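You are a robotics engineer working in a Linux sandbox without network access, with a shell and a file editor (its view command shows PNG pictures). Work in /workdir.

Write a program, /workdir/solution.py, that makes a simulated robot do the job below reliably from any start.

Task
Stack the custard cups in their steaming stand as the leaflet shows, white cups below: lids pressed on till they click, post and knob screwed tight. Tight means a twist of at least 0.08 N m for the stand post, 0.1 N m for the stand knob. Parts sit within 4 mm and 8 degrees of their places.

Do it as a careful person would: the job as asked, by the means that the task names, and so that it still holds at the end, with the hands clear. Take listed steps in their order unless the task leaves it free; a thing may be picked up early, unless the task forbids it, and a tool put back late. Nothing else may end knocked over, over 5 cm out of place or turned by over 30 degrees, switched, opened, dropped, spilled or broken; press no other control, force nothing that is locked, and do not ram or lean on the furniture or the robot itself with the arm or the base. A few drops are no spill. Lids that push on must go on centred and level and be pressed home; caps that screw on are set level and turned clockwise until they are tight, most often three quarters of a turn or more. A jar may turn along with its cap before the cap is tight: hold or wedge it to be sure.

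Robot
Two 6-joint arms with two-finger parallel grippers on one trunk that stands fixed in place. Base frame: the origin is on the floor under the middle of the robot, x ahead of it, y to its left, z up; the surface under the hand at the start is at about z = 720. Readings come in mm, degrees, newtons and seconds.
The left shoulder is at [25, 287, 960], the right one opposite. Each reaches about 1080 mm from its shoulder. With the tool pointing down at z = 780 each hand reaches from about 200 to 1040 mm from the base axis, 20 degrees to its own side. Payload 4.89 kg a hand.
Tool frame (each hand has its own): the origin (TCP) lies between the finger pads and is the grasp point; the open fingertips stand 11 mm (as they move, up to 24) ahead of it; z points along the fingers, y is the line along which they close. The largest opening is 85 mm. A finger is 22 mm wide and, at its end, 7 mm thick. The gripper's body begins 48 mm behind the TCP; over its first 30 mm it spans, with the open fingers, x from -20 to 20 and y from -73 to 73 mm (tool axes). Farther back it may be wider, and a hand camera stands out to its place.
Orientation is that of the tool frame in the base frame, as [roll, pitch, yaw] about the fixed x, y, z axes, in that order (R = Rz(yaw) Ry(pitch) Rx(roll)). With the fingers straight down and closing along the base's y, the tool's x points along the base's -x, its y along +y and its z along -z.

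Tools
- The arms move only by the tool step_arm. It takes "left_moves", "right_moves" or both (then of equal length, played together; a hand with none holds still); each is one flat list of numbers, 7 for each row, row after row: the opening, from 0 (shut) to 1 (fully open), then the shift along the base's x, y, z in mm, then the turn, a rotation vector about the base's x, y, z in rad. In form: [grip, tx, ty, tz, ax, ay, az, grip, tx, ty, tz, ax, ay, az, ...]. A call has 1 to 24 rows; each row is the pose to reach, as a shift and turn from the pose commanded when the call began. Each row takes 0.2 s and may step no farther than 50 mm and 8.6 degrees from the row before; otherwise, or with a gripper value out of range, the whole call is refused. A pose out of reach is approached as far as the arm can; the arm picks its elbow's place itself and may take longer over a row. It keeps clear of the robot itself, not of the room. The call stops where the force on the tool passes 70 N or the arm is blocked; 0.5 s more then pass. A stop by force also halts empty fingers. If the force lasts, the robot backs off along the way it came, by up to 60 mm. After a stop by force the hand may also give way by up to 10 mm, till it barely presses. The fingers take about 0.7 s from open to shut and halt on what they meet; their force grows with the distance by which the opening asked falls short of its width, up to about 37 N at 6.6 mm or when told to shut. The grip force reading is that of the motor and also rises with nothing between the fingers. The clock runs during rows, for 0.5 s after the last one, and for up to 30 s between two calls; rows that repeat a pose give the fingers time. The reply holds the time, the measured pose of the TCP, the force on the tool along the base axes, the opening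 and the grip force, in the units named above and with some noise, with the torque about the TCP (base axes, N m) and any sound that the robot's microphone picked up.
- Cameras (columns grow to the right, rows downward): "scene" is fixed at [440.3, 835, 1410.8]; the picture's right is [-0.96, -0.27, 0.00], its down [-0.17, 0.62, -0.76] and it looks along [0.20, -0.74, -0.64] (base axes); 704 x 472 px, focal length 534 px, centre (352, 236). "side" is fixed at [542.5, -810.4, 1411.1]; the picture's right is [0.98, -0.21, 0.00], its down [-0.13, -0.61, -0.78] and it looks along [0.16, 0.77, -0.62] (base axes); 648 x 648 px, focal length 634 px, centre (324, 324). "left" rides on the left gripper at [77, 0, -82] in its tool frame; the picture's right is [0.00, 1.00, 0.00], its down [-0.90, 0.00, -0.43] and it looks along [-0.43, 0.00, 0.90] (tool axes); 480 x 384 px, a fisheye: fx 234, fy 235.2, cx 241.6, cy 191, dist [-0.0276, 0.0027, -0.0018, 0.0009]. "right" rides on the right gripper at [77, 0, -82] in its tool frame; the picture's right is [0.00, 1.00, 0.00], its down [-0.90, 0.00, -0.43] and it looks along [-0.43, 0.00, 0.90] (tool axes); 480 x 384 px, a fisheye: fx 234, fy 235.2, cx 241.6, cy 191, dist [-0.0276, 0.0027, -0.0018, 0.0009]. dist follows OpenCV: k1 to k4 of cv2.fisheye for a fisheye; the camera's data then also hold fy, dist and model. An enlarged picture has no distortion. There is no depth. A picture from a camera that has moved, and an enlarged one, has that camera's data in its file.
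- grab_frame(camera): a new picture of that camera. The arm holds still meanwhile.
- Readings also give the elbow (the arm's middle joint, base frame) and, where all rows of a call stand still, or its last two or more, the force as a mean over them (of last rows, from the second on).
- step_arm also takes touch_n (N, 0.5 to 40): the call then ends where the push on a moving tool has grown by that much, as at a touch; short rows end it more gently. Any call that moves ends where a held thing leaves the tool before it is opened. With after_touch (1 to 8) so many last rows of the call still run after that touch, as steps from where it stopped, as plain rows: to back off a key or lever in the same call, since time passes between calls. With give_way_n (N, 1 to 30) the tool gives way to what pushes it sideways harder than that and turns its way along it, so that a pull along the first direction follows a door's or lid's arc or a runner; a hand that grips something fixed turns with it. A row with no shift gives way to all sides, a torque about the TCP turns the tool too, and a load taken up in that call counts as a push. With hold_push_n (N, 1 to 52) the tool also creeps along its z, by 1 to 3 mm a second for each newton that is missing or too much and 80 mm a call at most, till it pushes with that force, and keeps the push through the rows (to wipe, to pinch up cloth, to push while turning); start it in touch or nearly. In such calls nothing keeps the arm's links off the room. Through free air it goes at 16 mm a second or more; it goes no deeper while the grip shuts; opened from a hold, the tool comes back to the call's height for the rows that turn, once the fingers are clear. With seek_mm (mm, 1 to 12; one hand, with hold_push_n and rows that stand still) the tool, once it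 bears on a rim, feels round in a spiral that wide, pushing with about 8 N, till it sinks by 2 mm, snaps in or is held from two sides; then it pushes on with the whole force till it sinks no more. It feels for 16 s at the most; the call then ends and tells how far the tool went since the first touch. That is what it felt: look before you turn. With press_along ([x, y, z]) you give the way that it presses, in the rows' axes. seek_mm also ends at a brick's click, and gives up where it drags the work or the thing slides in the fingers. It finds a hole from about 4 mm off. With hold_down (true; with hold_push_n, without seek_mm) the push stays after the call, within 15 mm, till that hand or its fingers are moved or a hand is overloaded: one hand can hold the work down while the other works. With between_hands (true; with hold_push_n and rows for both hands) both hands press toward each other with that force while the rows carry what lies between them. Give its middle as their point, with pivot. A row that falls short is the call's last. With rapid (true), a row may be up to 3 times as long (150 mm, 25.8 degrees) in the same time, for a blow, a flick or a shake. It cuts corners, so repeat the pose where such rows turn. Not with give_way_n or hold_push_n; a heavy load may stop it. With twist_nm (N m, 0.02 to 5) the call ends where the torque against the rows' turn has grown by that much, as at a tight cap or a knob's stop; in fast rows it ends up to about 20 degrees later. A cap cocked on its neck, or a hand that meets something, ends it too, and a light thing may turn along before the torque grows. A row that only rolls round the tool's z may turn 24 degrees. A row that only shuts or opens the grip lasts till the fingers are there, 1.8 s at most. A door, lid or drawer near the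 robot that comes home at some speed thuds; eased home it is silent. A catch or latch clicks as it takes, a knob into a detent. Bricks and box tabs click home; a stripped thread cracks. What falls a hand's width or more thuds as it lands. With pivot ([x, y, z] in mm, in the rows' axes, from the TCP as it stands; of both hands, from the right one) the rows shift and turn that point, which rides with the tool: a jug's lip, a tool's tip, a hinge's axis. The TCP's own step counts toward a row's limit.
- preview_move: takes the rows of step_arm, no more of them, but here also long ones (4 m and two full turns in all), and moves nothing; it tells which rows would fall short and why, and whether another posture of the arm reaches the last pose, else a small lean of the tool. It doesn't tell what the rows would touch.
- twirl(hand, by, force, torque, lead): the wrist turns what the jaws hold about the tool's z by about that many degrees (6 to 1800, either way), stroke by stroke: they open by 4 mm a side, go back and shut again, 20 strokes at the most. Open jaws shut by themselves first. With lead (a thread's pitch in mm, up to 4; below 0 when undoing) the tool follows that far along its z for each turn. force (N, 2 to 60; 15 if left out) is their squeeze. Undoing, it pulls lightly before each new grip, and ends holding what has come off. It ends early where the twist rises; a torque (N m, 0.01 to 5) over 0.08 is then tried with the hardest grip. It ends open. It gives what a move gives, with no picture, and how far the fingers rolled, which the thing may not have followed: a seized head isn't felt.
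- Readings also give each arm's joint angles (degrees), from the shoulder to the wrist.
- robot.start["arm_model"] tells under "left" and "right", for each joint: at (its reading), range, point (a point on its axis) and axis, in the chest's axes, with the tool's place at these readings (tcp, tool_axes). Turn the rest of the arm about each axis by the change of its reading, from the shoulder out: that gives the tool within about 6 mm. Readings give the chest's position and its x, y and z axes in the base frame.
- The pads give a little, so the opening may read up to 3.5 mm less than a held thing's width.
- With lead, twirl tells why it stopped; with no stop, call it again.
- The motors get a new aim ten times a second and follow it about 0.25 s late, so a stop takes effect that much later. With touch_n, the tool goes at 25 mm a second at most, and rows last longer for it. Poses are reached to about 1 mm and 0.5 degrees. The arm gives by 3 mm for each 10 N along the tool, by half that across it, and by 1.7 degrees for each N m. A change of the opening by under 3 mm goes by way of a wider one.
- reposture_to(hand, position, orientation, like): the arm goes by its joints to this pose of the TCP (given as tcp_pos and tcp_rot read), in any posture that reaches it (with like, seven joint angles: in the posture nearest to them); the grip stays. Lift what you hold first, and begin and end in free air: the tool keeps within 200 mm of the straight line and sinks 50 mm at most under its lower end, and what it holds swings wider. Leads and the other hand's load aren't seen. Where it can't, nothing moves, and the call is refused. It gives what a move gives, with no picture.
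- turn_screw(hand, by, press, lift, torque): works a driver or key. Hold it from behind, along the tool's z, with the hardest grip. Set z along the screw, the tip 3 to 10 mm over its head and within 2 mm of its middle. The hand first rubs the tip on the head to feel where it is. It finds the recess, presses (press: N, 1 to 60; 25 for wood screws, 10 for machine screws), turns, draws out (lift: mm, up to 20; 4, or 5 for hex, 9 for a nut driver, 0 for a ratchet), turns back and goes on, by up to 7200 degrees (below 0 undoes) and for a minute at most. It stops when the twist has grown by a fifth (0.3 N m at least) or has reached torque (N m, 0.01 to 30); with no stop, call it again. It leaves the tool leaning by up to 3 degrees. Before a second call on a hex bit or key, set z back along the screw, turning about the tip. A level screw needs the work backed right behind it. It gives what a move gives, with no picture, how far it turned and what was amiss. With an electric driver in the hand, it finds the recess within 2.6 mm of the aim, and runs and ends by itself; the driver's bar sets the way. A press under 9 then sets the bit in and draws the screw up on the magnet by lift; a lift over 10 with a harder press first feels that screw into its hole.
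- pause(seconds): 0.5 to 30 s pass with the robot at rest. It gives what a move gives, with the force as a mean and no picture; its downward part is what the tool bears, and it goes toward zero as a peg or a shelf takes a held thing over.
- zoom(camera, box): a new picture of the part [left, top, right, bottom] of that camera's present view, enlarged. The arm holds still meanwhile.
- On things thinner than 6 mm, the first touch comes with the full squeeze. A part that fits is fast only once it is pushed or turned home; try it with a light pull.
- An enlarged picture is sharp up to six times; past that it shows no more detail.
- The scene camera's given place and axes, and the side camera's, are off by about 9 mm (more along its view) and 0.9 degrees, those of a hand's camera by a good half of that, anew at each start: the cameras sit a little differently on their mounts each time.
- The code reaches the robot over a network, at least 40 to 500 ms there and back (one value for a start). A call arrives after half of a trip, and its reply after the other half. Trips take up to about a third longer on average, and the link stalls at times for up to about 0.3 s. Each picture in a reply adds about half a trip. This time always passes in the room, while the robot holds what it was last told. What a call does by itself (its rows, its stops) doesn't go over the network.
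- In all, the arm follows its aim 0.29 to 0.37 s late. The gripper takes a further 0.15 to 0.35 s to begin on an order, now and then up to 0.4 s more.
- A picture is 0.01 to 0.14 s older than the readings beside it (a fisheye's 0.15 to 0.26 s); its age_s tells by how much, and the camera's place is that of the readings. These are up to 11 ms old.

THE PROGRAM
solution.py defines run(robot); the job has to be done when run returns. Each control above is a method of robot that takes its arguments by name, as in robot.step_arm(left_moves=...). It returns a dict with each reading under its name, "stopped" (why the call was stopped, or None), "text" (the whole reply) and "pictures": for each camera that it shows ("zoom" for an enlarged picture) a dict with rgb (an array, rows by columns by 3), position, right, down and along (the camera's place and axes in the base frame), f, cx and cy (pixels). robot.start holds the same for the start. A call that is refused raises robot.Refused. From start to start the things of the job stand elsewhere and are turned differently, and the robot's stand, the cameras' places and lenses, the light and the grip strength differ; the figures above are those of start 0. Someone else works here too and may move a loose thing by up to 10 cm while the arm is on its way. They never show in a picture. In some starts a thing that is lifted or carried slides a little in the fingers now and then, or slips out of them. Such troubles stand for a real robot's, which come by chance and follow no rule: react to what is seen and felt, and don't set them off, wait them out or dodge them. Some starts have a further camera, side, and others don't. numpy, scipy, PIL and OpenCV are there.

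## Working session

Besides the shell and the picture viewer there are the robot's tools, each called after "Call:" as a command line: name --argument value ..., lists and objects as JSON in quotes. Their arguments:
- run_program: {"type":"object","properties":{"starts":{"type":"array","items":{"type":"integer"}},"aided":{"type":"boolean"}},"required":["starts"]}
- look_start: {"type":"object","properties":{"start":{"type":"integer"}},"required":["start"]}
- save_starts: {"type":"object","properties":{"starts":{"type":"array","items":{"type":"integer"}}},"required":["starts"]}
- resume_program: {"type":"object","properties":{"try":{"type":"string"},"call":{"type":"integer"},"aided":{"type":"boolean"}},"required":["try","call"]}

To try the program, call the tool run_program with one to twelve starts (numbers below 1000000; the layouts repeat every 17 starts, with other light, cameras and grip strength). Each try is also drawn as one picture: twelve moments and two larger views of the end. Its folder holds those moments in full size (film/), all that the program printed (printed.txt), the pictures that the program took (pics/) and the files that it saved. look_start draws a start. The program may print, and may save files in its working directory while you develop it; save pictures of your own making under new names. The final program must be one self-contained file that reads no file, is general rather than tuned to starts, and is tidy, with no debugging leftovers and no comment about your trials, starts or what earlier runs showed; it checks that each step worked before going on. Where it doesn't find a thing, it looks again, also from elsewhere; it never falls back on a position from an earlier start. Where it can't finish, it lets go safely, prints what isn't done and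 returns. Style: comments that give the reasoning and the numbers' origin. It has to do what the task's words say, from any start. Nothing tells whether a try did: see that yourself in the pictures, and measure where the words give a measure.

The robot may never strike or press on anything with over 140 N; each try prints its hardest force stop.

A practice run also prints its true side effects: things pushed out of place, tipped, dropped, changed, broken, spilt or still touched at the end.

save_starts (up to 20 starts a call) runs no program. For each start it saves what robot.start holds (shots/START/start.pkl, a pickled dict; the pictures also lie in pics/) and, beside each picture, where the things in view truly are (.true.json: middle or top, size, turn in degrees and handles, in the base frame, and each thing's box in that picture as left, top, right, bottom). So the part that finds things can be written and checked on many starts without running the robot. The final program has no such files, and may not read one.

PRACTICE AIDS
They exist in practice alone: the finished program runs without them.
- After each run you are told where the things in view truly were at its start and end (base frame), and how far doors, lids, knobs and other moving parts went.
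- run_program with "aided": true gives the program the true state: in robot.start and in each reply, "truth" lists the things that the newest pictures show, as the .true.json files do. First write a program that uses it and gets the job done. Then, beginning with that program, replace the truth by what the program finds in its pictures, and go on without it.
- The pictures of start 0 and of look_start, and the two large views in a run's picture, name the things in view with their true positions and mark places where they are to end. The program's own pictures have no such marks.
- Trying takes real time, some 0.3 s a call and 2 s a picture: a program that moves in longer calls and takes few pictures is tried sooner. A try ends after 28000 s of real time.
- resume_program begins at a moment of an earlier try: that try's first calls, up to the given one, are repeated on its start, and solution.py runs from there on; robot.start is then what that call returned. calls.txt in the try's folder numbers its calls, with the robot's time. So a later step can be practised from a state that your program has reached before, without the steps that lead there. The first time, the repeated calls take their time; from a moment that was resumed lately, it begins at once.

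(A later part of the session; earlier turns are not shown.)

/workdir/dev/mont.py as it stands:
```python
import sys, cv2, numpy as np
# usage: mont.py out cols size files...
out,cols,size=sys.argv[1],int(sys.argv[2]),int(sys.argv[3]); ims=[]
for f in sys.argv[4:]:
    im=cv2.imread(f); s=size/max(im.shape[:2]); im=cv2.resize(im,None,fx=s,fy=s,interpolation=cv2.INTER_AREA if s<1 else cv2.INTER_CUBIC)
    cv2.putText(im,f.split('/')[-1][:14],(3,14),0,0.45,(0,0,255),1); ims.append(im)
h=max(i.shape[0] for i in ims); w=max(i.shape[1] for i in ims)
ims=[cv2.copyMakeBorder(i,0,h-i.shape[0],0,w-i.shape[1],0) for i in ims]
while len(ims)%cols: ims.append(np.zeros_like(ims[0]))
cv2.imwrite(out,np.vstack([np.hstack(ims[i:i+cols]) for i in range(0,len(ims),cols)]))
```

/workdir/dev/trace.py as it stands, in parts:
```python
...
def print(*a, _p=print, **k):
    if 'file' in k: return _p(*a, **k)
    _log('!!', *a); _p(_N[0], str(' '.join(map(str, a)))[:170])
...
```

```bash
cd /workdir && cat src/f_plan.py src/b_arm.py
```

```text
# ------------------------------------------------------------------ planning

SPINS = np.arange(0, 360, 10)
SLACK = 16      # how much wider than a part the fingers open
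ROOM = 3        # least gap between the hand and a part it is not to touch
WRIST = 60      # radius of the wrist's joints


def holds(part, grasp, spins=SPINS):
    """Tool poses in the part's frame that hold it by this grasp, one for each spin."""
    depth = tip_depth(grasp.width)
    tool = pointing(Z * grasp.height, lean=grasp.lean) @ pose(Z * (grasp.bite - depth))
    corners = np.array([(-11, 0, depth), (11, 0, depth)])
    # A leaning pad's corner must come no lower on the part than the tip of an upright one,
    tool = shifted(tool, Z * max(0, grasp.height - grasp.bite - apply(tool, corners)[:, 2].min()))
    # nor down to the ground if the part lies on its side.
    tools = part.pose @ pose(rotation=turn(Z, spins)) @ tool
    lift = (part.bottom + 1.5 - apply(tools, corners)[..., 2].min(-1)).clip(0)
    return inverse(part.pose) @ shifted(tools, lift[..., None] * Z)


@dataclass
class Plan:
    cost: float
    arm: Arm
    part: Part
    grasp: Grasp
    spin: float

    @property
    def tool(self):
        return self.part.pose @ holds(self.part, self.grasp, self.spin)


class Table:
    """What stands on the table, and where a hand has room among it."""

    def __init__(self, arms):
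        self.arms = arms
        self.loose = []     # parts still to be stacked
        self.stack = []     # the foot and what sits on it, in order
        self.level = []     # spots known to lie on the board
        self.behind = None  # where the foot was laid out, in front of the leaflet
        self.mishaps = []   # poses at which something went wrong

    @property
    def parts(self):
        return self.stack + self.loose

    def nearest_arm(self, part):
        return min(self.arms, key=lambda arm: math.dist(arm.base, part.middle))

    def gaps(self, points, without=None):
        """For each set of points, the least distance to a part, the leaflet or the robot."""
        gaps = np.maximum(points[..., 0] - 165, points[..., 2] - 800)   # the robot's own stand
        if self.behind is not None:
            gaps = np.minimum(gaps, leaflet_gap(points, self.behind))
        low, high = points.reshape(-1, 3).min(0) - 80, points.reshape(-1, 3).max(0) + 80
        for part in self.parts:
            for x, y, radius, top in part.columns() if part is not without else ():
                if top > low[2] and math.dist(np.clip((x, y), low[:2], high[:2]), (x, y)) < radius:
                    level = np.hypot(points[..., 0] - x, points[..., 1] - y) - radius
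                    gaps = np.minimum(gaps, np.maximum(level, points[..., 2] - top))
        return gaps.min(-1)

    def ground(self, points, part):
        """Height of the ground under points near a part, which may lie off the board."""
        if part is None or part.bottom > BOARD - 3 or not self.level:
            return BOARD
        spot = part.middle[:2]
        toward = unit(np.clip(spot, np.min(self.level, 0), np.max(self.level, 0)) - spot)
        return np.where((points[..., :2] - spot) @ toward > part.shape.radius - 3, BOARD, TABLE)

    def room(self, arm, poses, opening, part=None):
        """The gap that the hand and wrist have at each pose while they work on `part`."""
        points, wrist = apply(poses, hand_points(opening)), arm.posture(poses)[2]
        ground = self.ground(points, part)
        if part is not None:    # a part that lies lower than expected shows that the ground does
            ground = np.minimum(ground, np.maximum(part.bottom, ground - 1.5))
        gaps = np.minimum(self.gaps(points, part), self.gaps(wrist) - WRIST)
        clear = (points[..., 2] > ground).all(-1) & (wrist[..., 2] > BOARD + WRIST + 20).all(-1)
        return np.where(clear, gaps, -1)

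    def costs(self, arm, poses, part, grasp, rise):
        """How awkward it is to hold the part at each pose, and to go up from it by `rise`.

        One point is a millimetre less room than 12, a centimetre less spare reach than 4,
        60 degrees of roll or 12 of lean.
        """
        spare, roll, _ = arm.posture(poses)
        lean = np.degrees(np.arccos(np.clip(-poses[:, 2, 2], -1, 1)))
        usable = (lean < 100) & arm.reaches(poses) & arm.reaches(shifted(poses, Z * rise))
        result = np.full(len(poses), np.inf)
        if usable.any():
            gaps = self.room(arm, poses[usable], grasp.width + SLACK, part)
            result[usable] = np.where(gaps > ROOM, 12 - gaps.clip(max=12), np.inf)
        for mishap in self.mishaps:     # try a grasp that differs by 25 degrees or more
            near = np.linalg.norm(poses[:, :3, 3] - mishap[:3, 3], axis=1) < 40
            result += 6 * (near & (abs(poses[:, :3, 1] @ mishap[:3, 1]) > 0.9))
        return result + (40 - spare.clip(max=40)) / 10 + abs(roll) / 60 + (lean / 12) ** 1.1

    def plan(self, part, goal, rise, choice=None):
        """The best arm and grasp to take a part straight to its goal, or None."""
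        plans = []
        for arm, grasp in product(self.arms, choice or part.shape.grasps):
            tools = holds(part, grasp)
            taking = self.costs(arm, part.pose @ tools, part, grasp, np.ptp(part.hull[:, 2]) + 15)
            if taking.min() < np.inf:
                # Round parts may land turned any way, a tier by thirds of a turn.
                ways = len(SPINS) // 3 if part.kind == "tier" else 1
                setting = self.costs(arm, goal @ tools, part, grasp, rise).reshape(-1, ways).min(0)
                total = taking + np.resize(setting, len(SPINS))
                plans.append(Plan(total.min(), arm, part, grasp, SPINS[total.argmin()]))
        return min((plan for plan in plans if plan.cost < np.inf),
                   key=lambda plan: plan.cost, default=None)

    def inland(self, spot):
        """How far a spot lies inside the area that is known to be board."""
        return cv2.pointPolygonTest(cv2.convexHull(np.float32(self.level)), spot[:2], True)

    def free_places(self, part, rotation):
        """Clear places on the board for the part turned this way; those near both arms first."""
        spots = [spot for spot in CELLS[::15, ::15].reshape(-1, 2) if self.inland(spot) > 15]
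        spots.sort(key=lambda spot: max(math.dist(spot, arm.base[:2]) for arm in self.arms))
        stops = (resting(part.kind, spot, rotation) for spot in spots)
        return [stop.pose for stop in stops if self.gaps(let_go(stop).hull, part) > 20]

    def relay(self, part, goal, rise):
        """A free place from which the part can be taken on, with the plan to bring it there.

        A fallen part is stood up.  One that is upside down or faces the wrong way for that
        is first laid on its side, and if it is too hemmed in for that, first moved as it is.
        Both are None if no grasp has room.
        """
        # A lid would roll away on its edge; at under 76 degrees it falls the right way up.
        first, lying = part.pose, np.array(65 if part.kind == "lid" else 90)
        stages = [[], [np.eye(3)], turn(circle(1, 8), lying), [DOWN]][:2 + round(tilt(first) / 90)]

        def leads_on(stop, rotations):
            part.pose = let_go(Part(part.kind, stop)).pose
            stops = [resting(part.kind, part.middle, rotation).pose for rotation in rotations]
            onward = self.plan(part, goal, rise) or any(self.plan(part, to, 40) for to in stops)
            part.pose = first
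            return onward

        for following, rotations in zip(stages, stages[1:]):
            for rotation in rotations:
                places = self.free_places(part, rotation)
                for stop in places[::1 + len(places) // 12]:
                    plan = self.plan(part, stop, 40)
                    if plan and leads_on(stop, following):
                        return stop, plan
        return None, None

    def shove(self, part):
        """An arm, and the poses along which its shut fingers push a hemmed-in part free.

        Pushed 80 mm along the stand's edge, a cup gains the 20 mm that a finger needs.
        """
        hull, options = part.hull, []
        height = max(part.middle[2] - 8, part.bottom + 3)   # low, so that it slides and doesn't tip
        for push, length in product(circle(1, 24), (45, 80)):
            shifts = np.outer(np.linspace(0, length, 5), push)
            gaps = self.gaps(hull + shifts[:, None], part)
            if (gaps.min() < min(gaps[0], ROOM) - 1
                    or self.inland(part.middle + shifts[-1]) < min(self.inland(part.middle), 0)):
                continue
            # The shut fingers stand out by 13 mm, and come down 5 mm clear of it.
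            behind = part.middle - push * (((part.middle - hull) @ push).max() + 18)
            for arm, side, lean in product(self.arms, (90, -90), (0, 20, -20, 40, -40)):
                tips = pointing((*behind[:2], height + abs(lean) / 5), bearing(push) + side, lean)
                start = tips @ pose(Z * -tip_depth(0))
                way = np.array([shifted(start, shift) for shift in shifts])
                if (arm.reaches(np.r_[way, shifted(way, Z * 60)]).all()
                        and self.room(arm, way, 0, part).min() > ROOM):
                    options.append((min(gaps[-1], 40) - abs(lean) / 10, arm, way))
        if not options:
            raise Setback(f"no arm can bring the {part.name} to its place")
        return max(options, key=lambda option: option[0])[1:]

    def landing(self, arm, goal, rise):
        """The spin about the goal's axis with which the hand best sets its load there."""
        spins = SPINS[::len(SPINS) // 3] if arm.load.kind == "tier" else SPINS
        spins = pose(rotation=turn(Z, spins))
        costs = self.costs(arm, goal @ spins @ inverse(arm.hold), arm.load, arm.grasp, rise)
        if costs.min() == np.inf:
            raise Setback(f"the {arm.load.name} cannot be put down as it is held")
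        return spins[costs.argmin()]

    def lookout(self, arm, hover, parts):
        """A pose at or near `hover` from which the load hides little of these parts."""
        view, load, options = View(arm.lens, arm), Part(arm.load.kind, hover), []
        for offset in np.vstack([np.zeros(3), *(circle(r, 8) + Z * 30 for r in (70, 140, 200))]):
            view.tool = shifted(hover, offset)
            load.pose = view.tool @ arm.hold
            gap = self.gaps(apply(view.tool, arm.cloud()), arm.load)
            if not options or arm.reaches(view.tool) and gap > 15:
                seen = len(shown_outline(parts, view, [load, *self.stack])[0])
                options.append((seen / (1 + np.linalg.norm(offset) / 120), view.tool))
        return max(options, key=lambda option: option[0])[1]

    def vantage(self, arm, part, size):
        """A pose from which the camera sees this far round the part, beside the open fingers."""
        aimed = pointing(part.middle, bearing(part.middle - arm.base), 10)
        spots = np.array([arm.drawn_in(aimed @ pose((-40, 0, -1.5 * size - more)))
                          for more in range(0, 200, 30)])
        return spots[np.argmax(self.room(arm, spots, WIDEST) > 20)]

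    def route(self, arm, goal):
        """Rows of poses to the goal that keep hand and load clear of everything.

        A load goes at 150 mm/s, so that it doesn't swing, and stays low, so that it would
        not fall far; but 60 mm over the board it passes even a cup that was moved unseen.
        """
        stride, margin, pick = (30, 14, min) if arm.load else (42, 18, max)
        cloud, way = arm.cloud(), np.array([arm.aim, *arm.rows(arm.aim, goal, stride)])

        def gaps(poses):
            wrist = self.gaps(arm.posture(poses)[2]) - WRIST
            return np.minimum(self.gaps(apply(poses, cloud), arm.load), wrist)

        heights = np.full(len(way), pick(way[[0, -1], 2, 3]))
        heights[[0, -1]] = way[[0, -1], 2, 3]
        steps = np.arange(len(way))
        climbs = abs(steps - steps[:, None]) * math.sqrt(LONGEST_ROW ** 2 - stride ** 2)
        for _ in range(40):
            ramps = (heights - climbs).max(1)
            # Once up, it stays up until the last thing in the way is passed.
            ramps = np.minimum(np.maximum.accumulate(ramps),
                               np.maximum.accumulate(ramps[::-1])[::-1])
            over = np.array([arm.drawn_in(shifted(row, Z * (height - row[2, 3])))
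                             for row, height in zip(way, ramps)])
            low = (gaps(over) < margin) | (apply(over, cloud)[..., 2].min(1) < BOARD + 60)
            if not low.any():
                rows = np.array([arm.aim, *arm.rows(arm.aim, over[0], stride), *over[1:],
                                 *arm.rows(over[-1], goal, stride)])
                clear = gaps(rows)      # the ends may lie closer to things than the rest
                if clear.min() > min(clear[0], clear[-1], 2 * ROOM) - 2:
                    return rows[1:]
                break
            # The arm cuts corners, so the rows next to a low one are raised with it.
            heights = np.maximum(heights, maximum_filter1d(low * (over[:, 2, 3] + 10), 3))
        raise Setback(f"the {arm.side} hand has no clear way")


# ---------------------------------------------------------------------- arms

WIDEST = 85.0
REACH_MARGIN = 8     # the arm model is good to about 6 mm
LONGEST_ROW = 48     # step_arm allows 50 mm
ROLL_LIMIT = 165     # the last joint ends at 175 degrees either way
# Where the hand camera is meant to sit in the tool frame; its axes are the columns.
MOUNT = pose((77, 0, -82), np.array([[0, 1, 0], [-0.9023, 0, -0.4311], [-0.4311, 0, 0.9023]]).T)


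def tip_depth(opening):
    """How far the fingertips stand ahead of the TCP: they swing on 57 mm links."""
    return 24.2 - 57 + math.sqrt(57 ** 2 - (opening / 2 - 5.5) ** 2)


def pointing(position, yaw=0, lean=0):
    """A tool pose with the fingers down, leaning away from the camera's side."""
    return pose(position, turn(Z, yaw) @ turn(Y, -lean) @ DOWN)


def hand_boxes(opening):
    """The hand as boxes (low corner, high corner) in the tool frame, measured on it."""
    half, tip = opening / 2, tip_depth(opening)
    finger = [((-11, half, tip - 6), (11, half + 7.5, tip)),
              ((-11, half, tip - 38), (11, half + 13, tip - 6)),
              ((-17, half + 1, tip - 56), (17, half + 32, tip - 38)),
              ((-19, half / 2 + 6, -92), (19, 63 + opening / 7, tip - 56))]
    mirrored = [((a[0], -b[1], a[2]), (b[0], -a[1], b[2])) for a, b in finger]
    return np.array(finger + mirrored + [
        ((-19, -42, -98), (19, 42, -48)),       # palm
        ((-38, -22, -200), (38, 22, -98)),      # round body, as two crossed boxes
        ((-22, -38, -200), (22, 38, -98)),
        ((-55, -17, -118), (-31, 17, -82)),     # box opposite the camera
        ((38, -6, -125), (64, 6, -100)),        # camera bracket
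        ((64, -14, -113), (98, 14, -80))])      # camera


def hand_points(opening):
    """Points on the hand's boxes, close enough that the post cannot pass between."""
    clouds = []
    for low, high in hand_boxes(opening):
        axes = [np.linspace(a, b, 2 + int((b - a) / step))
                for a, b, step in zip(low, high, (11, 11, 22))]
        grid = np.stack(np.meshgrid(*axes), -1).reshape(-1, 3)
        clouds.append(grid[((grid == low) | (grid == high)).any(1)])
    return np.vstack(clouds)


class Arm:
    """One arm with its hand, its camera and what it holds."""

    def __init__(self, robot, side):
        self.robot, self.side = robot, side
        self.lens = robot.start["pictures"][side]
        self.mount, self.calibrated = MOUNT, False
        self.load = None        # the part in the fingers
        self.grasp = None       # how that is held
        self.hold = None        # its pose in the tool frame
        self.source = None      # the tool pose at which it was taken
        self.clicked = False    # whether a lid was heard to snap on since this was last reset
        self.read(robot.start)
        self.grip = min(self.opening, WIDEST)

        model = robot.start["arm_model"][side]
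        points = np.array(model["point"]) + robot.start["chest position"]
        across = np.array(model["axis"][1])

        def link(a, b):
            return np.linalg.norm(np.cross(b - a, across))

        self.base = points[0]
        self.home = np.array([500, math.copysign(560, self.base[1]), 1080])     # out of the way
        self.length = link(points[1], points[3]) + link(points[3], points[4])
        self.offset = (points[5] - points[0]) @ across
        self.wrist = abs((points[6] - points[5]) @ model["axis"][5])
        self.hand = abs((np.subtract(model["tcp"], model["point"][5])) @ model["axis"][6])

    def read(self, reply):
        angles = Rotation.from_euler("xyz", reply[f"{self.side}_tcp_rot"], degrees=True)
        self.pose = self.aim = pose(reply[f"{self.side}_tcp_pos"], angles.as_matrix())
        self.opening = reply[f"{self.side}_opening"]
        self.force = np.array(reply.get(f"{self.side}_mean force", reply[f"{self.side}_ft_force"]))
        self.clicked |= "snap" in str(reply.get("heard"))
        if self.load:
            self.load.pose = self.pose @ self.hold
            # The pads give by up to 3.5 mm; fingers that are closer still hold nothing.
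            if self.opening < self.grasp.width - 5.5 or "left the tool" in str(reply["stopped"]):
                lost, self.load = self.load, None
                raise Setback(f"the {lost.name} slipped out of the fingers")
        return reply["stopped"]

    def cloud(self):
        """Points on the hand and its load, in the tool frame."""
        load = [apply(self.hold, self.load.shape.hull)] if self.load else []
        return np.vstack([hand_points(self.grip), *load])

    def posture(self, poses):
        """For tool poses: spare reach, the last joint's angle, the wrist joints' places."""
        z = poses[..., :3, 2]
        centre = poses[..., :3, 3] - self.hand * z
        out = centre - self.base
        distance = np.maximum(np.hypot(out[..., 0], out[..., 1]), abs(self.offset) + 1)
        azimuth = np.arctan2(out[..., 1], out[..., 0]) - np.arcsin(self.offset / distance)
        across = np.stack([-np.sin(azimuth), np.cos(azimuth), 0 * azimuth], -1)
        forward = unit(np.cross(z, across))
        inner = centre - self.wrist * forward
        outer = inner - self.offset * across
        spare = self.length - np.linalg.norm(outer - self.base, axis=-1)
        # Stay well off the wrist's singularity, off the arm's own base, where the elbow
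        # folds up, and off the other arm, which is this one's mirror image when at home.
        other = np.minimum(*(np.linalg.norm((centre - spot * (1, -1, 1))[..., :2], axis=-1)
                             for spot in (self.base, self.home)))
        sound = ((abs((z * across).sum(-1)) < 0.85) & (distance > 285)
                 & (spare < self.length - 160) & (other > 300))
        roll = np.degrees(np.arctan2(-(poses[..., :3, 1] * forward).sum(-1),
                                     -(poses[..., :3, 0] * forward).sum(-1)))
        return np.where(sound, spare, -1000), roll, np.stack([centre, inner, outer], -2)

    def reaches(self, poses, margin=REACH_MARGIN):
        spare, roll, _ = self.posture(poses)
        return (spare > margin) & (abs(roll) < ROLL_LIMIT)

    def drawn_in(self, goal, margin=REACH_MARGIN):
        """The pose, shifted toward or from the arm's base as little as it takes to reach it."""
        inward = unit((self.base - goal[:3, 3]) * (1, 1, 0))
        steps = np.outer(np.arange(0, 400, 4), (1, -1)).reshape(-1, 1)
        poses = pose(goal[:3, 3] + steps * inward, np.tile(goal[:3, :3], (len(steps), 1, 1)))
        return poses[np.argmax(self.posture(poses)[0] > margin)]

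    def between(self, start, goal, shares):
        """Poses on the way; the hand swivels the way round that its last joint allows."""
        swivel = wrap(bearing(goal[:3, 1]) - bearing(start[:3, 1]))
        roll = self.posture(goal)[1] - self.posture(start)[1]
        swivel += 360 * round((roll - swivel) / 360)
        rest = Rotation.from_matrix(turn(Z, -swivel) @ goal[:3, :3] @ start[:3, :3].T).as_rotvec()
        leaning = Rotation.from_rotvec(np.outer(shares, rest)).as_matrix()
        return pose(start[:3, 3] + np.outer(shares, goal[:3, 3] - start[:3, 3]),
                    turn(Z, swivel * shares) @ leaning @ start[:3, :3])

    def rows(self, start, goal, stride):
        """One pose for each row of step_arm, eased in and out."""
        trial = self.between(start, goal, np.linspace(0, 1, 9))[:, :3, :3]
        turns = Rotation.from_matrix(trial[1:] @ trial[:-1].transpose(0, 2, 1))
        angle = 8 * math.degrees(turns.magnitude().max())
        # A row may turn by 8.6 degrees.
        count = math.ceil(max(math.dist(start[:3, 3], goal[:3, 3]) / stride, angle / 8, 1))
        shares = np.arange(1, count + 1) / count
        if count > 1:
            shares = np.r_[0.35 / count, shares[:-1], 1 - 0.3 / count, 1]
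        return list(self.between(start, goal, shares))

    def move(self, *waypoints, opening=None, stride=LONGEST_ROW + 1, rest=1, **options):
        """Go through the waypoints; tells why the move was stopped, if it was."""
        if opening is not None:
            self.grip = np.clip(opening, 0, WIDEST)
        way = [self.aim, *(waypoints or [self.aim])]
        rows = [row for start, goal in zip(way, way[1:]) for row in self.rows(start, goal, stride)]
        rows += rows[-1:] * rest
        # 21 rows of 8 degrees keep a call's rotation vectors under half a turn.
        for batch in np.array_split(np.array(rows), math.ceil(len(rows) / 21)):
            turns = Rotation.from_matrix(batch[:, :3, :3] @ self.aim[:3, :3].T).as_rotvec()
            table = np.c_[np.full(len(batch), self.grip / WIDEST),
                          batch[:, :3, 3] - self.aim[:3, 3], turns]
            stopped = self.read(self.robot.step_arm(
                **{f"{self.side}_moves": table.ravel().tolist()}, **options))
            if stopped:
                return stopped
            # Rows count from the commanded pose, which is not reported.  The joints stick
            # and slip by about 1 mm round it, and a press leaves it up to 30 mm lower.
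            miss = (self.pose - batch[-1])[:3, 3]
            if "hold_push_n" not in options:
                if np.linalg.norm(miss * (1, 1, 0.2)) > 8:
                    return "it fell short of its goal"
                if np.linalg.norm(miss) < 3:
                    self.aim = shifted(self.pose, -0.7 * miss)
        return None

    def go(self, *waypoints, **options):
        """A move that nothing should stop."""
        stopped = self.move(*waypoints, **options)
        if stopped:
            raise Setback(f"the {self.side} arm was stopped: {stopped}")

    def picture(self, box):
        reply = self.robot.zoom(camera=self.side, box=[int(edge) for edge in box])
        return View(reply["pictures"]["zoom"], self)

    def look(self, parts, margin):
        """An enlarged picture of the hand camera that takes in the parts and a margin."""
        points = np.vstack([part.hull for part in parts])
        points = (points[:, None] + circle(margin, 4)).reshape(-1, 3)
        pixels = project(self.lens, apply(inverse(self.pose @ self.mount), points))
        size = np.array(self.lens["rgb"].shape[1::-1])
        # A box under a sixth of the picture's width would show no more detail.
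        least = size[0] / 6
        low, high = pixels.min(0).clip(0, size), pixels.max(0).clip(0, size)
        middle = ((low + high) / 2).clip(least / 2, size - least / 2)
        return self.picture([*np.minimum(low, middle - least / 2),
                             *np.maximum(high, middle + least / 2)])
```

```bash
cd /workdir && P=runs/027_start150/pics; python dev/mont.py /tmp/a.png 8 190 $(for n in 213 214 221 223 225 231 232 239 243 245 247 250 300 302 304 306 309 311 316 317 324 328 330 333; do echo $P/${n}_zoom.png; done); P=runs/027_start159/pics; python dev/mont.py /tmp/b.png 5 260 $(for n in 222 233 243 245 247 253 255 263; do echo $P/${n}_zoom.png; done) runs/027_start159/film/0[67]*; ls runs/027_start159/film; python - <<'E'
import json
for n in (222,233,243,245,247):
    d=json.load(open(f'/workdir/runs/027_start159/pics/{n}_zoom.json')); print(n,{k:d[k] for k in d if k in('position','along')})
E
```

```text
00_0s.png
01_28s.png
02_77s.png
03_132s.png
04_172s.png
05_223s.png
06_358s.png
07_447s.png
08_557s.png
09_731s.png
10_903s.png
11_1150s.png
222 {'position': [485.5, 184.3, 939.4], 'along': [0.3791, -0.2255, -0.8975]}
233 {'position': [286.7, 334.1, 941.7], 'along': [0.5382, -0.2008, -0.8185]}
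243 {'position': [285.2, 335.0, 940.6], 'along': [0.5445, -0.1986, -0.8149]}
245 {'position': [237.4, 323.8, 922.6], 'along': [0.2173, 0.1377, -0.9664]}
247 {'position': [251.9, 338.3, 881.9], 'along': [0.0872, 0.0353, -0.9955]}
```

View /tmp/a.png

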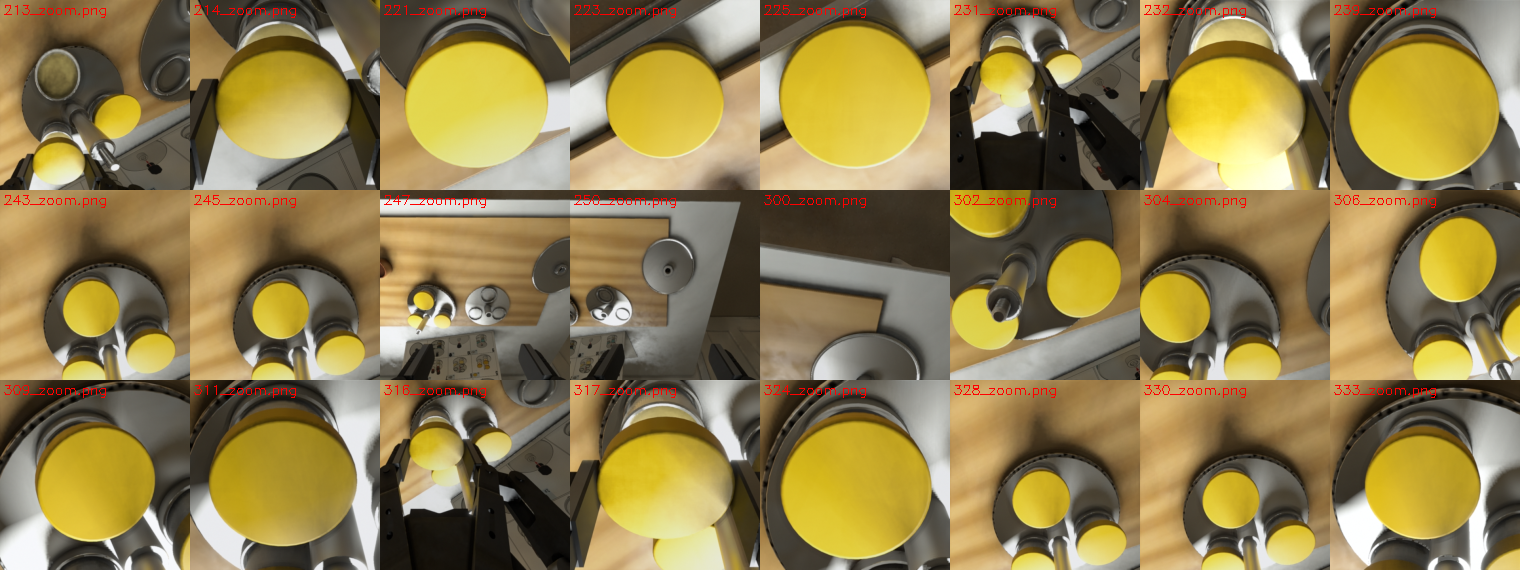

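View /tmp/b.png

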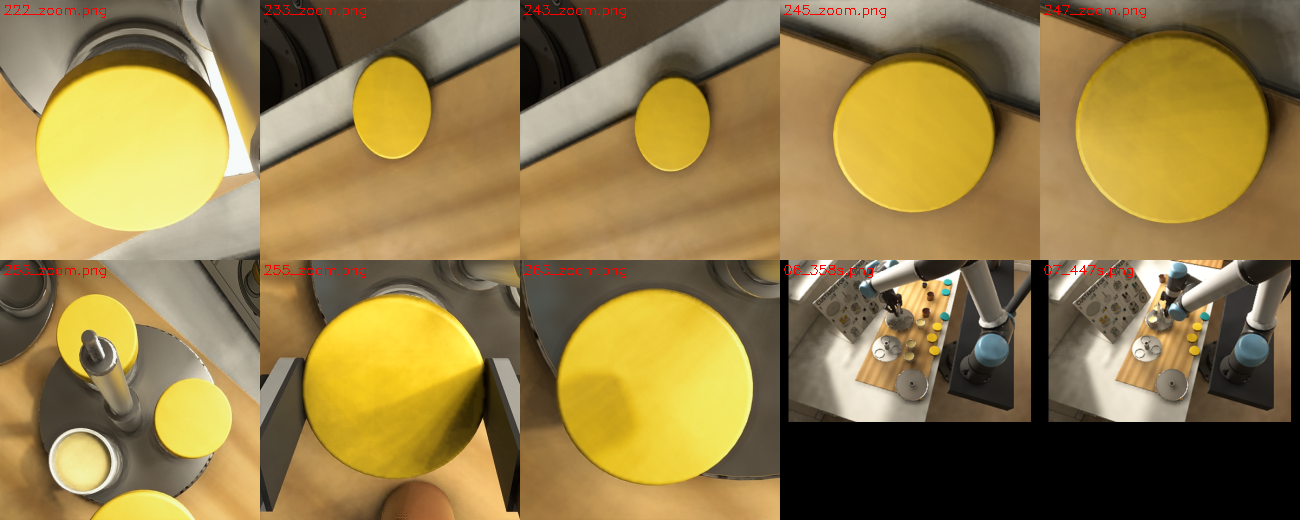

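```bash
cd /workdir && cat src/a_base.py | sed -n 1,400p; cat dev/trace.py dev/probe_push.py
```

```text
"""Stack six custard cups in their steaming stand, in the order of the leaflet.

Every part is round, so each is described by a few circles and walls, and is
located by laying that outline over the edges in the hand cameras' pictures.
A part is looked at before it is taken and again in the fingers before it is
set down; each step is then checked by touch, sound or a further picture.

Lengths are in mm, angles in degrees, forces in N and torques in N m.  Poses
are 4 x 4 matrices in the base frame unless they say otherwise.
"""
import math
from contextlib import suppress
from dataclasses import dataclass
from functools import cached_property
from itertools import islice, product

import cv2
import numpy as np
from scipy.ndimage import gaussian_filter1d, maximum_filter, maximum_filter1d, minimum_filter
from scipy.optimize import least_squares
from scipy.signal import fftconvolve
from scipy.spatial.transform import Rotation

TABLE = 720.0       # height of the table, as the task gives it
BOARD = TABLE + 8   # top of the wooden board on which most parts are laid out


class Setback(Exception):
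    """A step went wrong in a way that a fresh look and a new attempt may cure."""


# ------------------------------------------------------------------ geometry

X, Y, Z = np.eye(3)
DOWN = np.diag([-1.0, 1.0, -1.0])   # fingers down, camera on the robot's side


def turn(axis, degrees):
    return Rotation.from_rotvec(np.multiply.outer(np.radians(degrees), axis)).as_matrix()


def pose(position=(0, 0, 0), rotation=np.eye(3)):
    result = np.zeros(np.shape(rotation)[:-2] + (4, 4))
    result[..., :3, :3], result[..., :3, 3], result[..., 3, 3] = rotation, position, 1
    return result


def shifted(frame, shift):
    result = frame.copy()
    result[..., :3, 3] += shift
    return result


def apply(frame, points):
    return points @ np.swapaxes(frame[..., :3, :3], -1, -2) + frame[..., None, :3, 3]


inverse = np.linalg.inv


def unit(vectors):
    return vectors / np.maximum(np.linalg.norm(vectors, axis=-1, keepdims=True), 1e-9)


def wrap(degrees, period=360):
    return (degrees + period / 2) % period - period / 2


def bearing(vector):
    return np.degrees(np.arctan2(vector[..., 1], vector[..., 0]))


def tilt(frame):
    return math.degrees(math.acos(np.clip(frame[2, 2], -1, 1)))


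def apart(a, b):
    """Level distance between the origins of two poses."""
    return math.dist(a[:2, 3], b[:2, 3])


def circle(radius, count):
    angles = np.linspace(0, 2 * np.pi, count, endpoint=False)
    return radius * np.c_[np.cos(angles), np.sin(angles), np.zeros(count)]


# --------------------------------------------------------------------- parts

@dataclass
class Grasp:
    """A way to hold a part."""
    width: float    # of the part between the pads
    height: float   # of that place on the part
    bite: float     # how far the fingertips reach past it
    lean: float     # angle between the tool and the part's axis


def grasps(width, height, bite, leans):
    """Grasps of one place, leaning toward and away from the camera's side."""
    return [Grasp(width, height, bite, lean)
            for lean in sorted({*leans, *(-lean for lean in leans)}, key=abs)]


@dataclass
class Shape:
    """A part in its own frame: the origin under its middle, z up its axis.

    The sizes are measured on the parts, from calibrated close-ups.
    """
    solids: list        # cones (x, y, z0, r0, z1, r1) that fill and hide space
    rims: list          # circles (x, y, z, r) that show as edges
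    grasps: list        # the usual one first; those that lean over 60 degrees turn it over
    walls: tuple = ()   # cones whose sides show as edges
    backs: tuple = ()   # rounded rims (x, y, z, r, rounding), sharp only in silhouette
    flutes: float = 0   # share by which eight flutes make its widest radius swing

    @property
    def height(self):
        return max(solid[4] for solid in self.solids)

    @property
    def radius(self):
        return max(solid[5] for solid in self.solids)

    @property
    def size(self):
        """Radius of a ball round its middle that holds all of it."""
        return math.hypot(self.radius, self.height / 2)

    @property
    def flip(self):
        """The move, in its own frame, that turns it upside down or back."""
        return pose(Z * self.height, DOWN)

    @cached_property
    def hull(self):
        """Points round its solids and all over their undersides, too close for the post to pass."""
        rings = []
        for x, y, z0, r0, z1, r1 in self.solids:
            rings += [*np.linspace((x, y, z0, r0), (x, y, z1, r1), 3),
                      *((x, y, z0, r) for r in np.arange(r0 - 14, 0, -14))]
        return np.vstack([circle(r, 8 + int(r / 2)) + (x, y, z) for x, y, z, r in rings])

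    def spokes(self, radius, count):
        """Points round one of its circles, as shares of that circle's radius."""
        spokes = circle(1, count)
        if radius >= self.radius:
            spokes *= 1 + self.flutes * np.cos(8 * np.radians(bearing(spokes)))[:, None]
        return spokes


PLATE = 4.0                 # thickness of a tier's plate
SEATS = circle(53.0, 3)     # middles of a tier's three rings
ROD, SPIGOT = (0, 0, 0, 8, 128, 8), (0, 0, 129, 3, 143, 3)
TUBE = (0, 0, PLATE, 13, 56, 13)
BOWL = (0, 0, 0, 23, 41, 26.2)
NECK = (0, 0, 0, 12, 18, 12)

SHAPES = {
    "foot": Shape(solids=[(0, 0, 10, 88, 14, 88), (0, 0, 14, 3, 28, 3)],
                  rims=[(0, 0, 14, 88)], walls=((0, 0, 17, 3, 28, 3),),
                  grasps=grasps(6, 24, 5, (0, 10, 20))),
    "post": Shape(solids=[ROD, SPIGOT], walls=(ROD, SPIGOT),
                  rims=[(0, 0, 0, 8), (0, 0, 128.2, 7.9), (0, 0, 143, 1.9)],
                  grasps=grasps(16, 96, 14, (0, 10, 20, 30, 40, 50))
                  + grasps(16, 85, 6, (65, 80, 110, 130)) + grasps(16, 40, 6, (65, 90, 115))),
    "tier": Shape(solids=[(0, 0, 0, 85, 3.5, 85), TUBE], walls=(TUBE,),
                  rims=[(0, 0, 3.5, 85), (0, 0, 56, 12.9), (0, 0, 56, 8.7)]
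                  + [(x, y, 11.6, r) for x, y, _ in SEATS for r in (24.6, 27.5)],
                  grasps=grasps(26, 44, 11, (0, 15, 30, 35, 40))),
    "cup": Shape(solids=[BOWL], walls=(BOWL,),
                 rims=[(0, 0, 0, 23), (0, 0, 41.5, 26.2), (0, 0, 42, 23.6)],
                 grasps=grasps(52, 35, 11, (0, 5, 10, 20, 30, 45))
                 + grasps(52, 21, 8, (90, 120, 135, 150, 170))),
    "lid": Shape(solids=[(0, 0, 0, 30, 10.4, 30)],
                 rims=[(0, 0, 0, 30)], backs=((0, 0, 11.3, 29.6, 0),),
                 grasps=grasps(60, 6, 4, (0, 5, 10, 15, 20))
                 + grasps(60, 6, 7, (115, 120)) + grasps(60, 5, 4, (160, 175))),
    "cover": Shape(solids=[(0, 0, 0, 82.5, 2.7, 82.5), (0, 0, 3, 14.9, 18, 14.9)],
                   rims=[(0, 0, 3.2, 78), (0, 0, 5.2, 81), (0, 0, 2.7, 83),
                         (0, 0, 18, 14.9), (0, 0, 18, 8.7)],
                   grasps=grasps(30, 12, 6, (0, 10, 20, 30))),
    "knob": Shape(solids=[NECK, (0, 0, 18, 17.5, 28.8, 17.5)], flutes=0.025,
                  rims=[(0, 0, 0, 12), (0, 0, 18, 17.95)], backs=((0, 0, 29.8, 17.95, 2.4),),
                  walls=(NECK, (0, 0, 18, 17.95, 27.4, 17.95)),
                  grasps=grasps(36, 24, 8, (0, 10, 20, 30, 45, 60, 90, 110, 135))),
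}


@dataclass(eq=False)
class Part:
    kind: str
    pose: np.ndarray
    finish: str = ""
    quality: float = 0.0    # how well its outline matched the last pictures

    @property
    def shape(self):
        return SHAPES[self.kind]

    @property
    def name(self):
        return f"{self.finish} {self.kind}".strip()

    @property
    def middle(self):
        return self.pose[:3, 3] + self.pose[:3, 2] * self.shape.height / 2

    @property
    def hull(self):
        return apply(self.pose, self.shape.hull)

    @property
    def bottom(self):
        return self.hull[:, 2].min()

    def columns(self):
        """Upright cylinders (x, y, radius, top) that cover it and all below it."""
        solids = self.shape.solids
        if self.kind == "tier":
            solids = solids + [(x, y, 0, 27.5, 12.5, 27.5) for x, y, _ in SEATS]
        slope = math.hypot(*self.pose[:2, 2])
        result = []
        for x, y, z0, r0, z1, r1 in solids:
            count = 1 + int((z1 - z0) * slope / 5)
            for share in np.linspace(1, 0, count):
                radius = r0 + (r1 - r0) * share
                p = self.pose @ (x, y, z0 + (z1 - z0) * share, 1)
                result.append((p[0], p[1], radius, p[2] + radius * slope))
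        return result


# ================= development tracing (not part of the final program)
import pickle, time, traceback, os
cv2.setNumThreads(1)
np.set_printoptions(precision=1, suppress=True, linewidth=200)
_T = open('trace.txt', 'w'); _N = [0, 0.0]; _JOB = [None]
def _log(*a): print(f'{_N[0]:4d} {_N[1]:6.1f}', *a, file=_T, flush=True)
class _Spy:
    def __init__(s, robot): s._r = robot; s.start = robot.start; s.Refused = robot.Refused
    def __getattr__(s, name):
        f = getattr(s._r, name)
        def call(**k):
            r = f(**k); _N[0] += 1; _N[1] = r.get('clock', _N[1])
            if name == 'zoom': return r
            side = 'left' if 'left_moves' in k else 'right' if 'right_moves' in k else k.get('hand', 'left')
            rows = k.get(side + '_moves'); opt = {a: b for a, b in k.items() if 'moves' not in a and a != 'press_along'}
            extra = {a: b for a, b in r.items() if not a.startswith('stopped') and a not in ('text', 'pictures', 'clock', 'stopped', 'truth', 'chest position', 'chest axes') and not a.startswith(('left_', 'right_', 'left j', 'right j'))}
            _log('   ', name, side[0], f'{len(rows)//7}r g{rows[-7]*85:.0f}' if rows else '', opt or '', np.array(r[side + '_tcp_pos']), 'F', np.array(r.get(side + '_mean force', r[side + '_ft_force'])), 'T', r[side + '_wrist_torque'], 'o', r[side + '_opening'], r[side + '_gripper_force'], (r['stopped'] or '').replace('the force on the tool changed by as much as was asked', 'TOUCH').split('; the commanded')[0], extra or '')
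            if 'click' in r['text'] or 'sound' in r['text']: _log('     TEXT', ' | '.join(l for l in r['text'].split('\n') if not l.startswith(('left', 'right', 'chest', 'clock')))[:500])
            return r
        return call
def _short(x):
    if isinstance(x, Part): return f'{x.name}@{x.pose[:3,3]}t{tilt(x.pose):.1f}y{bearing(x.pose[:3,0]):.1f}q{x.quality:.2f}'
    if isinstance(x, Arm): return x.side
    if isinstance(x, Plan): return f'plan({x.arm.side},{_short(x.part)},{x.grasp.lean},{x.spin:.0f},{x.cost:.1f})'
    if isinstance(x, np.ndarray): return str(x[:3, 3]) if x.shape == (4, 4) else str(x)
    if isinstance(x, (list, tuple)): return '[' + ','.join(map(_short, x)) + ']'
    if isinstance(x, float): return f'{x:.2f}'
    return str(x)
def _wrap(name):
    f = getattr(Job, name)
    def g(self, *a, **k):
        _log('>', name, *map(_short, a)); r = f(self, *a, **k)
        if name in ('survey', 'chart'): _log('<', name, _short(self.table.parts))
        elif name == 'calibrate': _log('<', name, (a[0].mount - MOUNT)[:3, 3])
        elif r is not None: _log('<', name, _short(r))
        if name in ('stack_next', 'screw', 'prepare', 'press_lid'): _save(self)
        return r
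    setattr(Job, name, g)
def _save(job):
    pickle.dump(dict(stack=[(p.kind, p.pose, p.finish) for p in job.stack], loose=[(p.kind, p.pose, p.finish) for p in job.table.loose], level=job.table.level, behind=job.table.behind,
                     mounts=[a.mount for a in job.arms], busy=job.busy and job.busy.side, fast=[job.stack.index(p) for p in job.fast if p in job.stack], extra=getattr(job, '_extra', None)), open(f'state_{_N[0]:04d}.pkl', 'wb'))
for _n in [n for n, f in vars(Job).items() if callable(f) and n not in ('__init__', 'travel', 'next_place', 'work', 'sweep', 'press', 'release', 'park', 'proceed', 'rise', 'over', 'top_tier', 'undone', 'leads', 'overview', 'settle')]: _wrap(_n)
_fit0 = fit; _Q = [0]
_he0 = hand_eye
def hand_eye(views, lid):
    _Q[0] = 1; r = _he0(views, lid); _Q[0] = 0; _log("      hand_eye", r, _short(lid))
    for v in views: _draw(v, [lid], [])
    return r
def _draw(v, parts, others):
    im = v.lens['rgb'][:, :, ::-1].copy()
    for u in v.pixels(shown_outline(parts, v, others)[0]): cv2.circle(im, (int(u[0] * 16), int(u[1] * 16)), 14, (255, 0, 255), -1, cv2.LINE_AA, 4)
    cv2.imwrite(f'v{v.n:04d}.jpg', im)
def fit(parts, views, spread, frame=None, others=(), scales=THOROUGH):
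    before = parts[0].pose; q = _fit0(parts, views, spread, frame, others, scales)
    v = views[-1] if views else None
    if v is not None and getattr(v, 'n', None) and not _Q[0] and (scales != FINE or max(spread) < 4):
        _log('      fit', len(parts), len(views), _short(parts[0]), 'd', parts[0].pose[:3, 3] - before[:3, 3]); _draw(v, parts, others)
    return q
_seek0 = seek
def seek(part, views, reach, others):
    _Q[0] = 1; r = _seek0(part, views, reach, others); _Q[0] = 0
    _log('      seek', len(views), reach, _short(r), 'd', r.middle - part.middle); _draw(views[-1], [r], [o for o in others if o is not part])
    return r
_look0 = Arm.look
def _look(self, parts, margin):
    v = _look0(self, parts, margin); v.n = _N[0]
    pickle.dump(dict(side=self.side, lens={k: x for k, x in v.lens.items() if k != 'rgb'}, tool=v.tool, opening=v.opening, mount=self.mount, parts=[(p.kind, p.pose) for p in parts],
                     others=[(p.kind, p.pose) for p in _JOB[0].table.parts if p not in parts]), open(f'v{v.n:04d}.pkl', 'wb'))
    return v
Arm.look = _look
_init0 = Job.__init__
def _init(self, robot): _JOB[0] = self; _init0(self, robot)
Job.__init__ = _init
_run0 = run
def print(*a, _p=print, **k):
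    if 'file' in k: return _p(*a, **k)
    _log('!!', *a); _p(_N[0], str(' '.join(map(str, a)))[:170])
def run(robot):
    try: _run0(_Spy(robot))
    except BaseException as e:
        _log(traceback.format_exc()); print('FAILED', _N, repr(e)[:200])
    print('stacked', len(_JOB[0].stack), 'cpu', round(time.process_time()))


# ---- dev probe: drop cups against the stand, force pushes; ends after the first lid
_travel0 = Job.travel; _DONE = set(); _PUSHED = set()
def _travel(self, arm, goal, opening=None, **options):
    key = arm.load and arm.load.kind in ('cup', 'lid') and len(self.stack)
    n = int(abs(self.robot.start['left_tcp_pos'][0] * 10))
    if key and key not in _DONE:
        _DONE.add(key); foot = self.stack[0]; out = unit((arm.load.middle - foot.middle) * (1, 1, 0))
        r, h = ((96, 70), (104, 110), (92, 40), (100, 90))[(n + key) % 4]
        spot = shifted(arm.aim, (*(foot.middle + out * r - arm.load.middle)[:2], BOARD + h - arm.load.bottom))
        _travel0(self, arm, spot); _log('INJECT', key, r, h, _short(arm.load))
        for g in (arm.grasp.width + 14, arm.grip):
            r = self.robot.step_arm(**{arm.side + '_moves': [g / 85, 0, 0, 0, 0, 0, 0] * 4})
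        r['stopped'] = 'left the tool'; arm.read(r)
    return _travel0(self, arm, goal, opening, **options)
Job.travel = _travel
_take0 = Job.take
def _take(self, candidates, goal, rise):
    key = len(self.stack)
    if key in _DONE:
        candidates = candidates[-1:]
        if key not in _PUSHED and key != 4:
            _PUSHED.add(key); self.doubted = candidates[0]; self.push_free(candidates[0])
    return _take0(self, candidates, goal, rise)
Job.take = _take
_undone0 = Job.undone
Job.undone = lambda self: _undone0(self) if len(self.stack) < 7 else []
```

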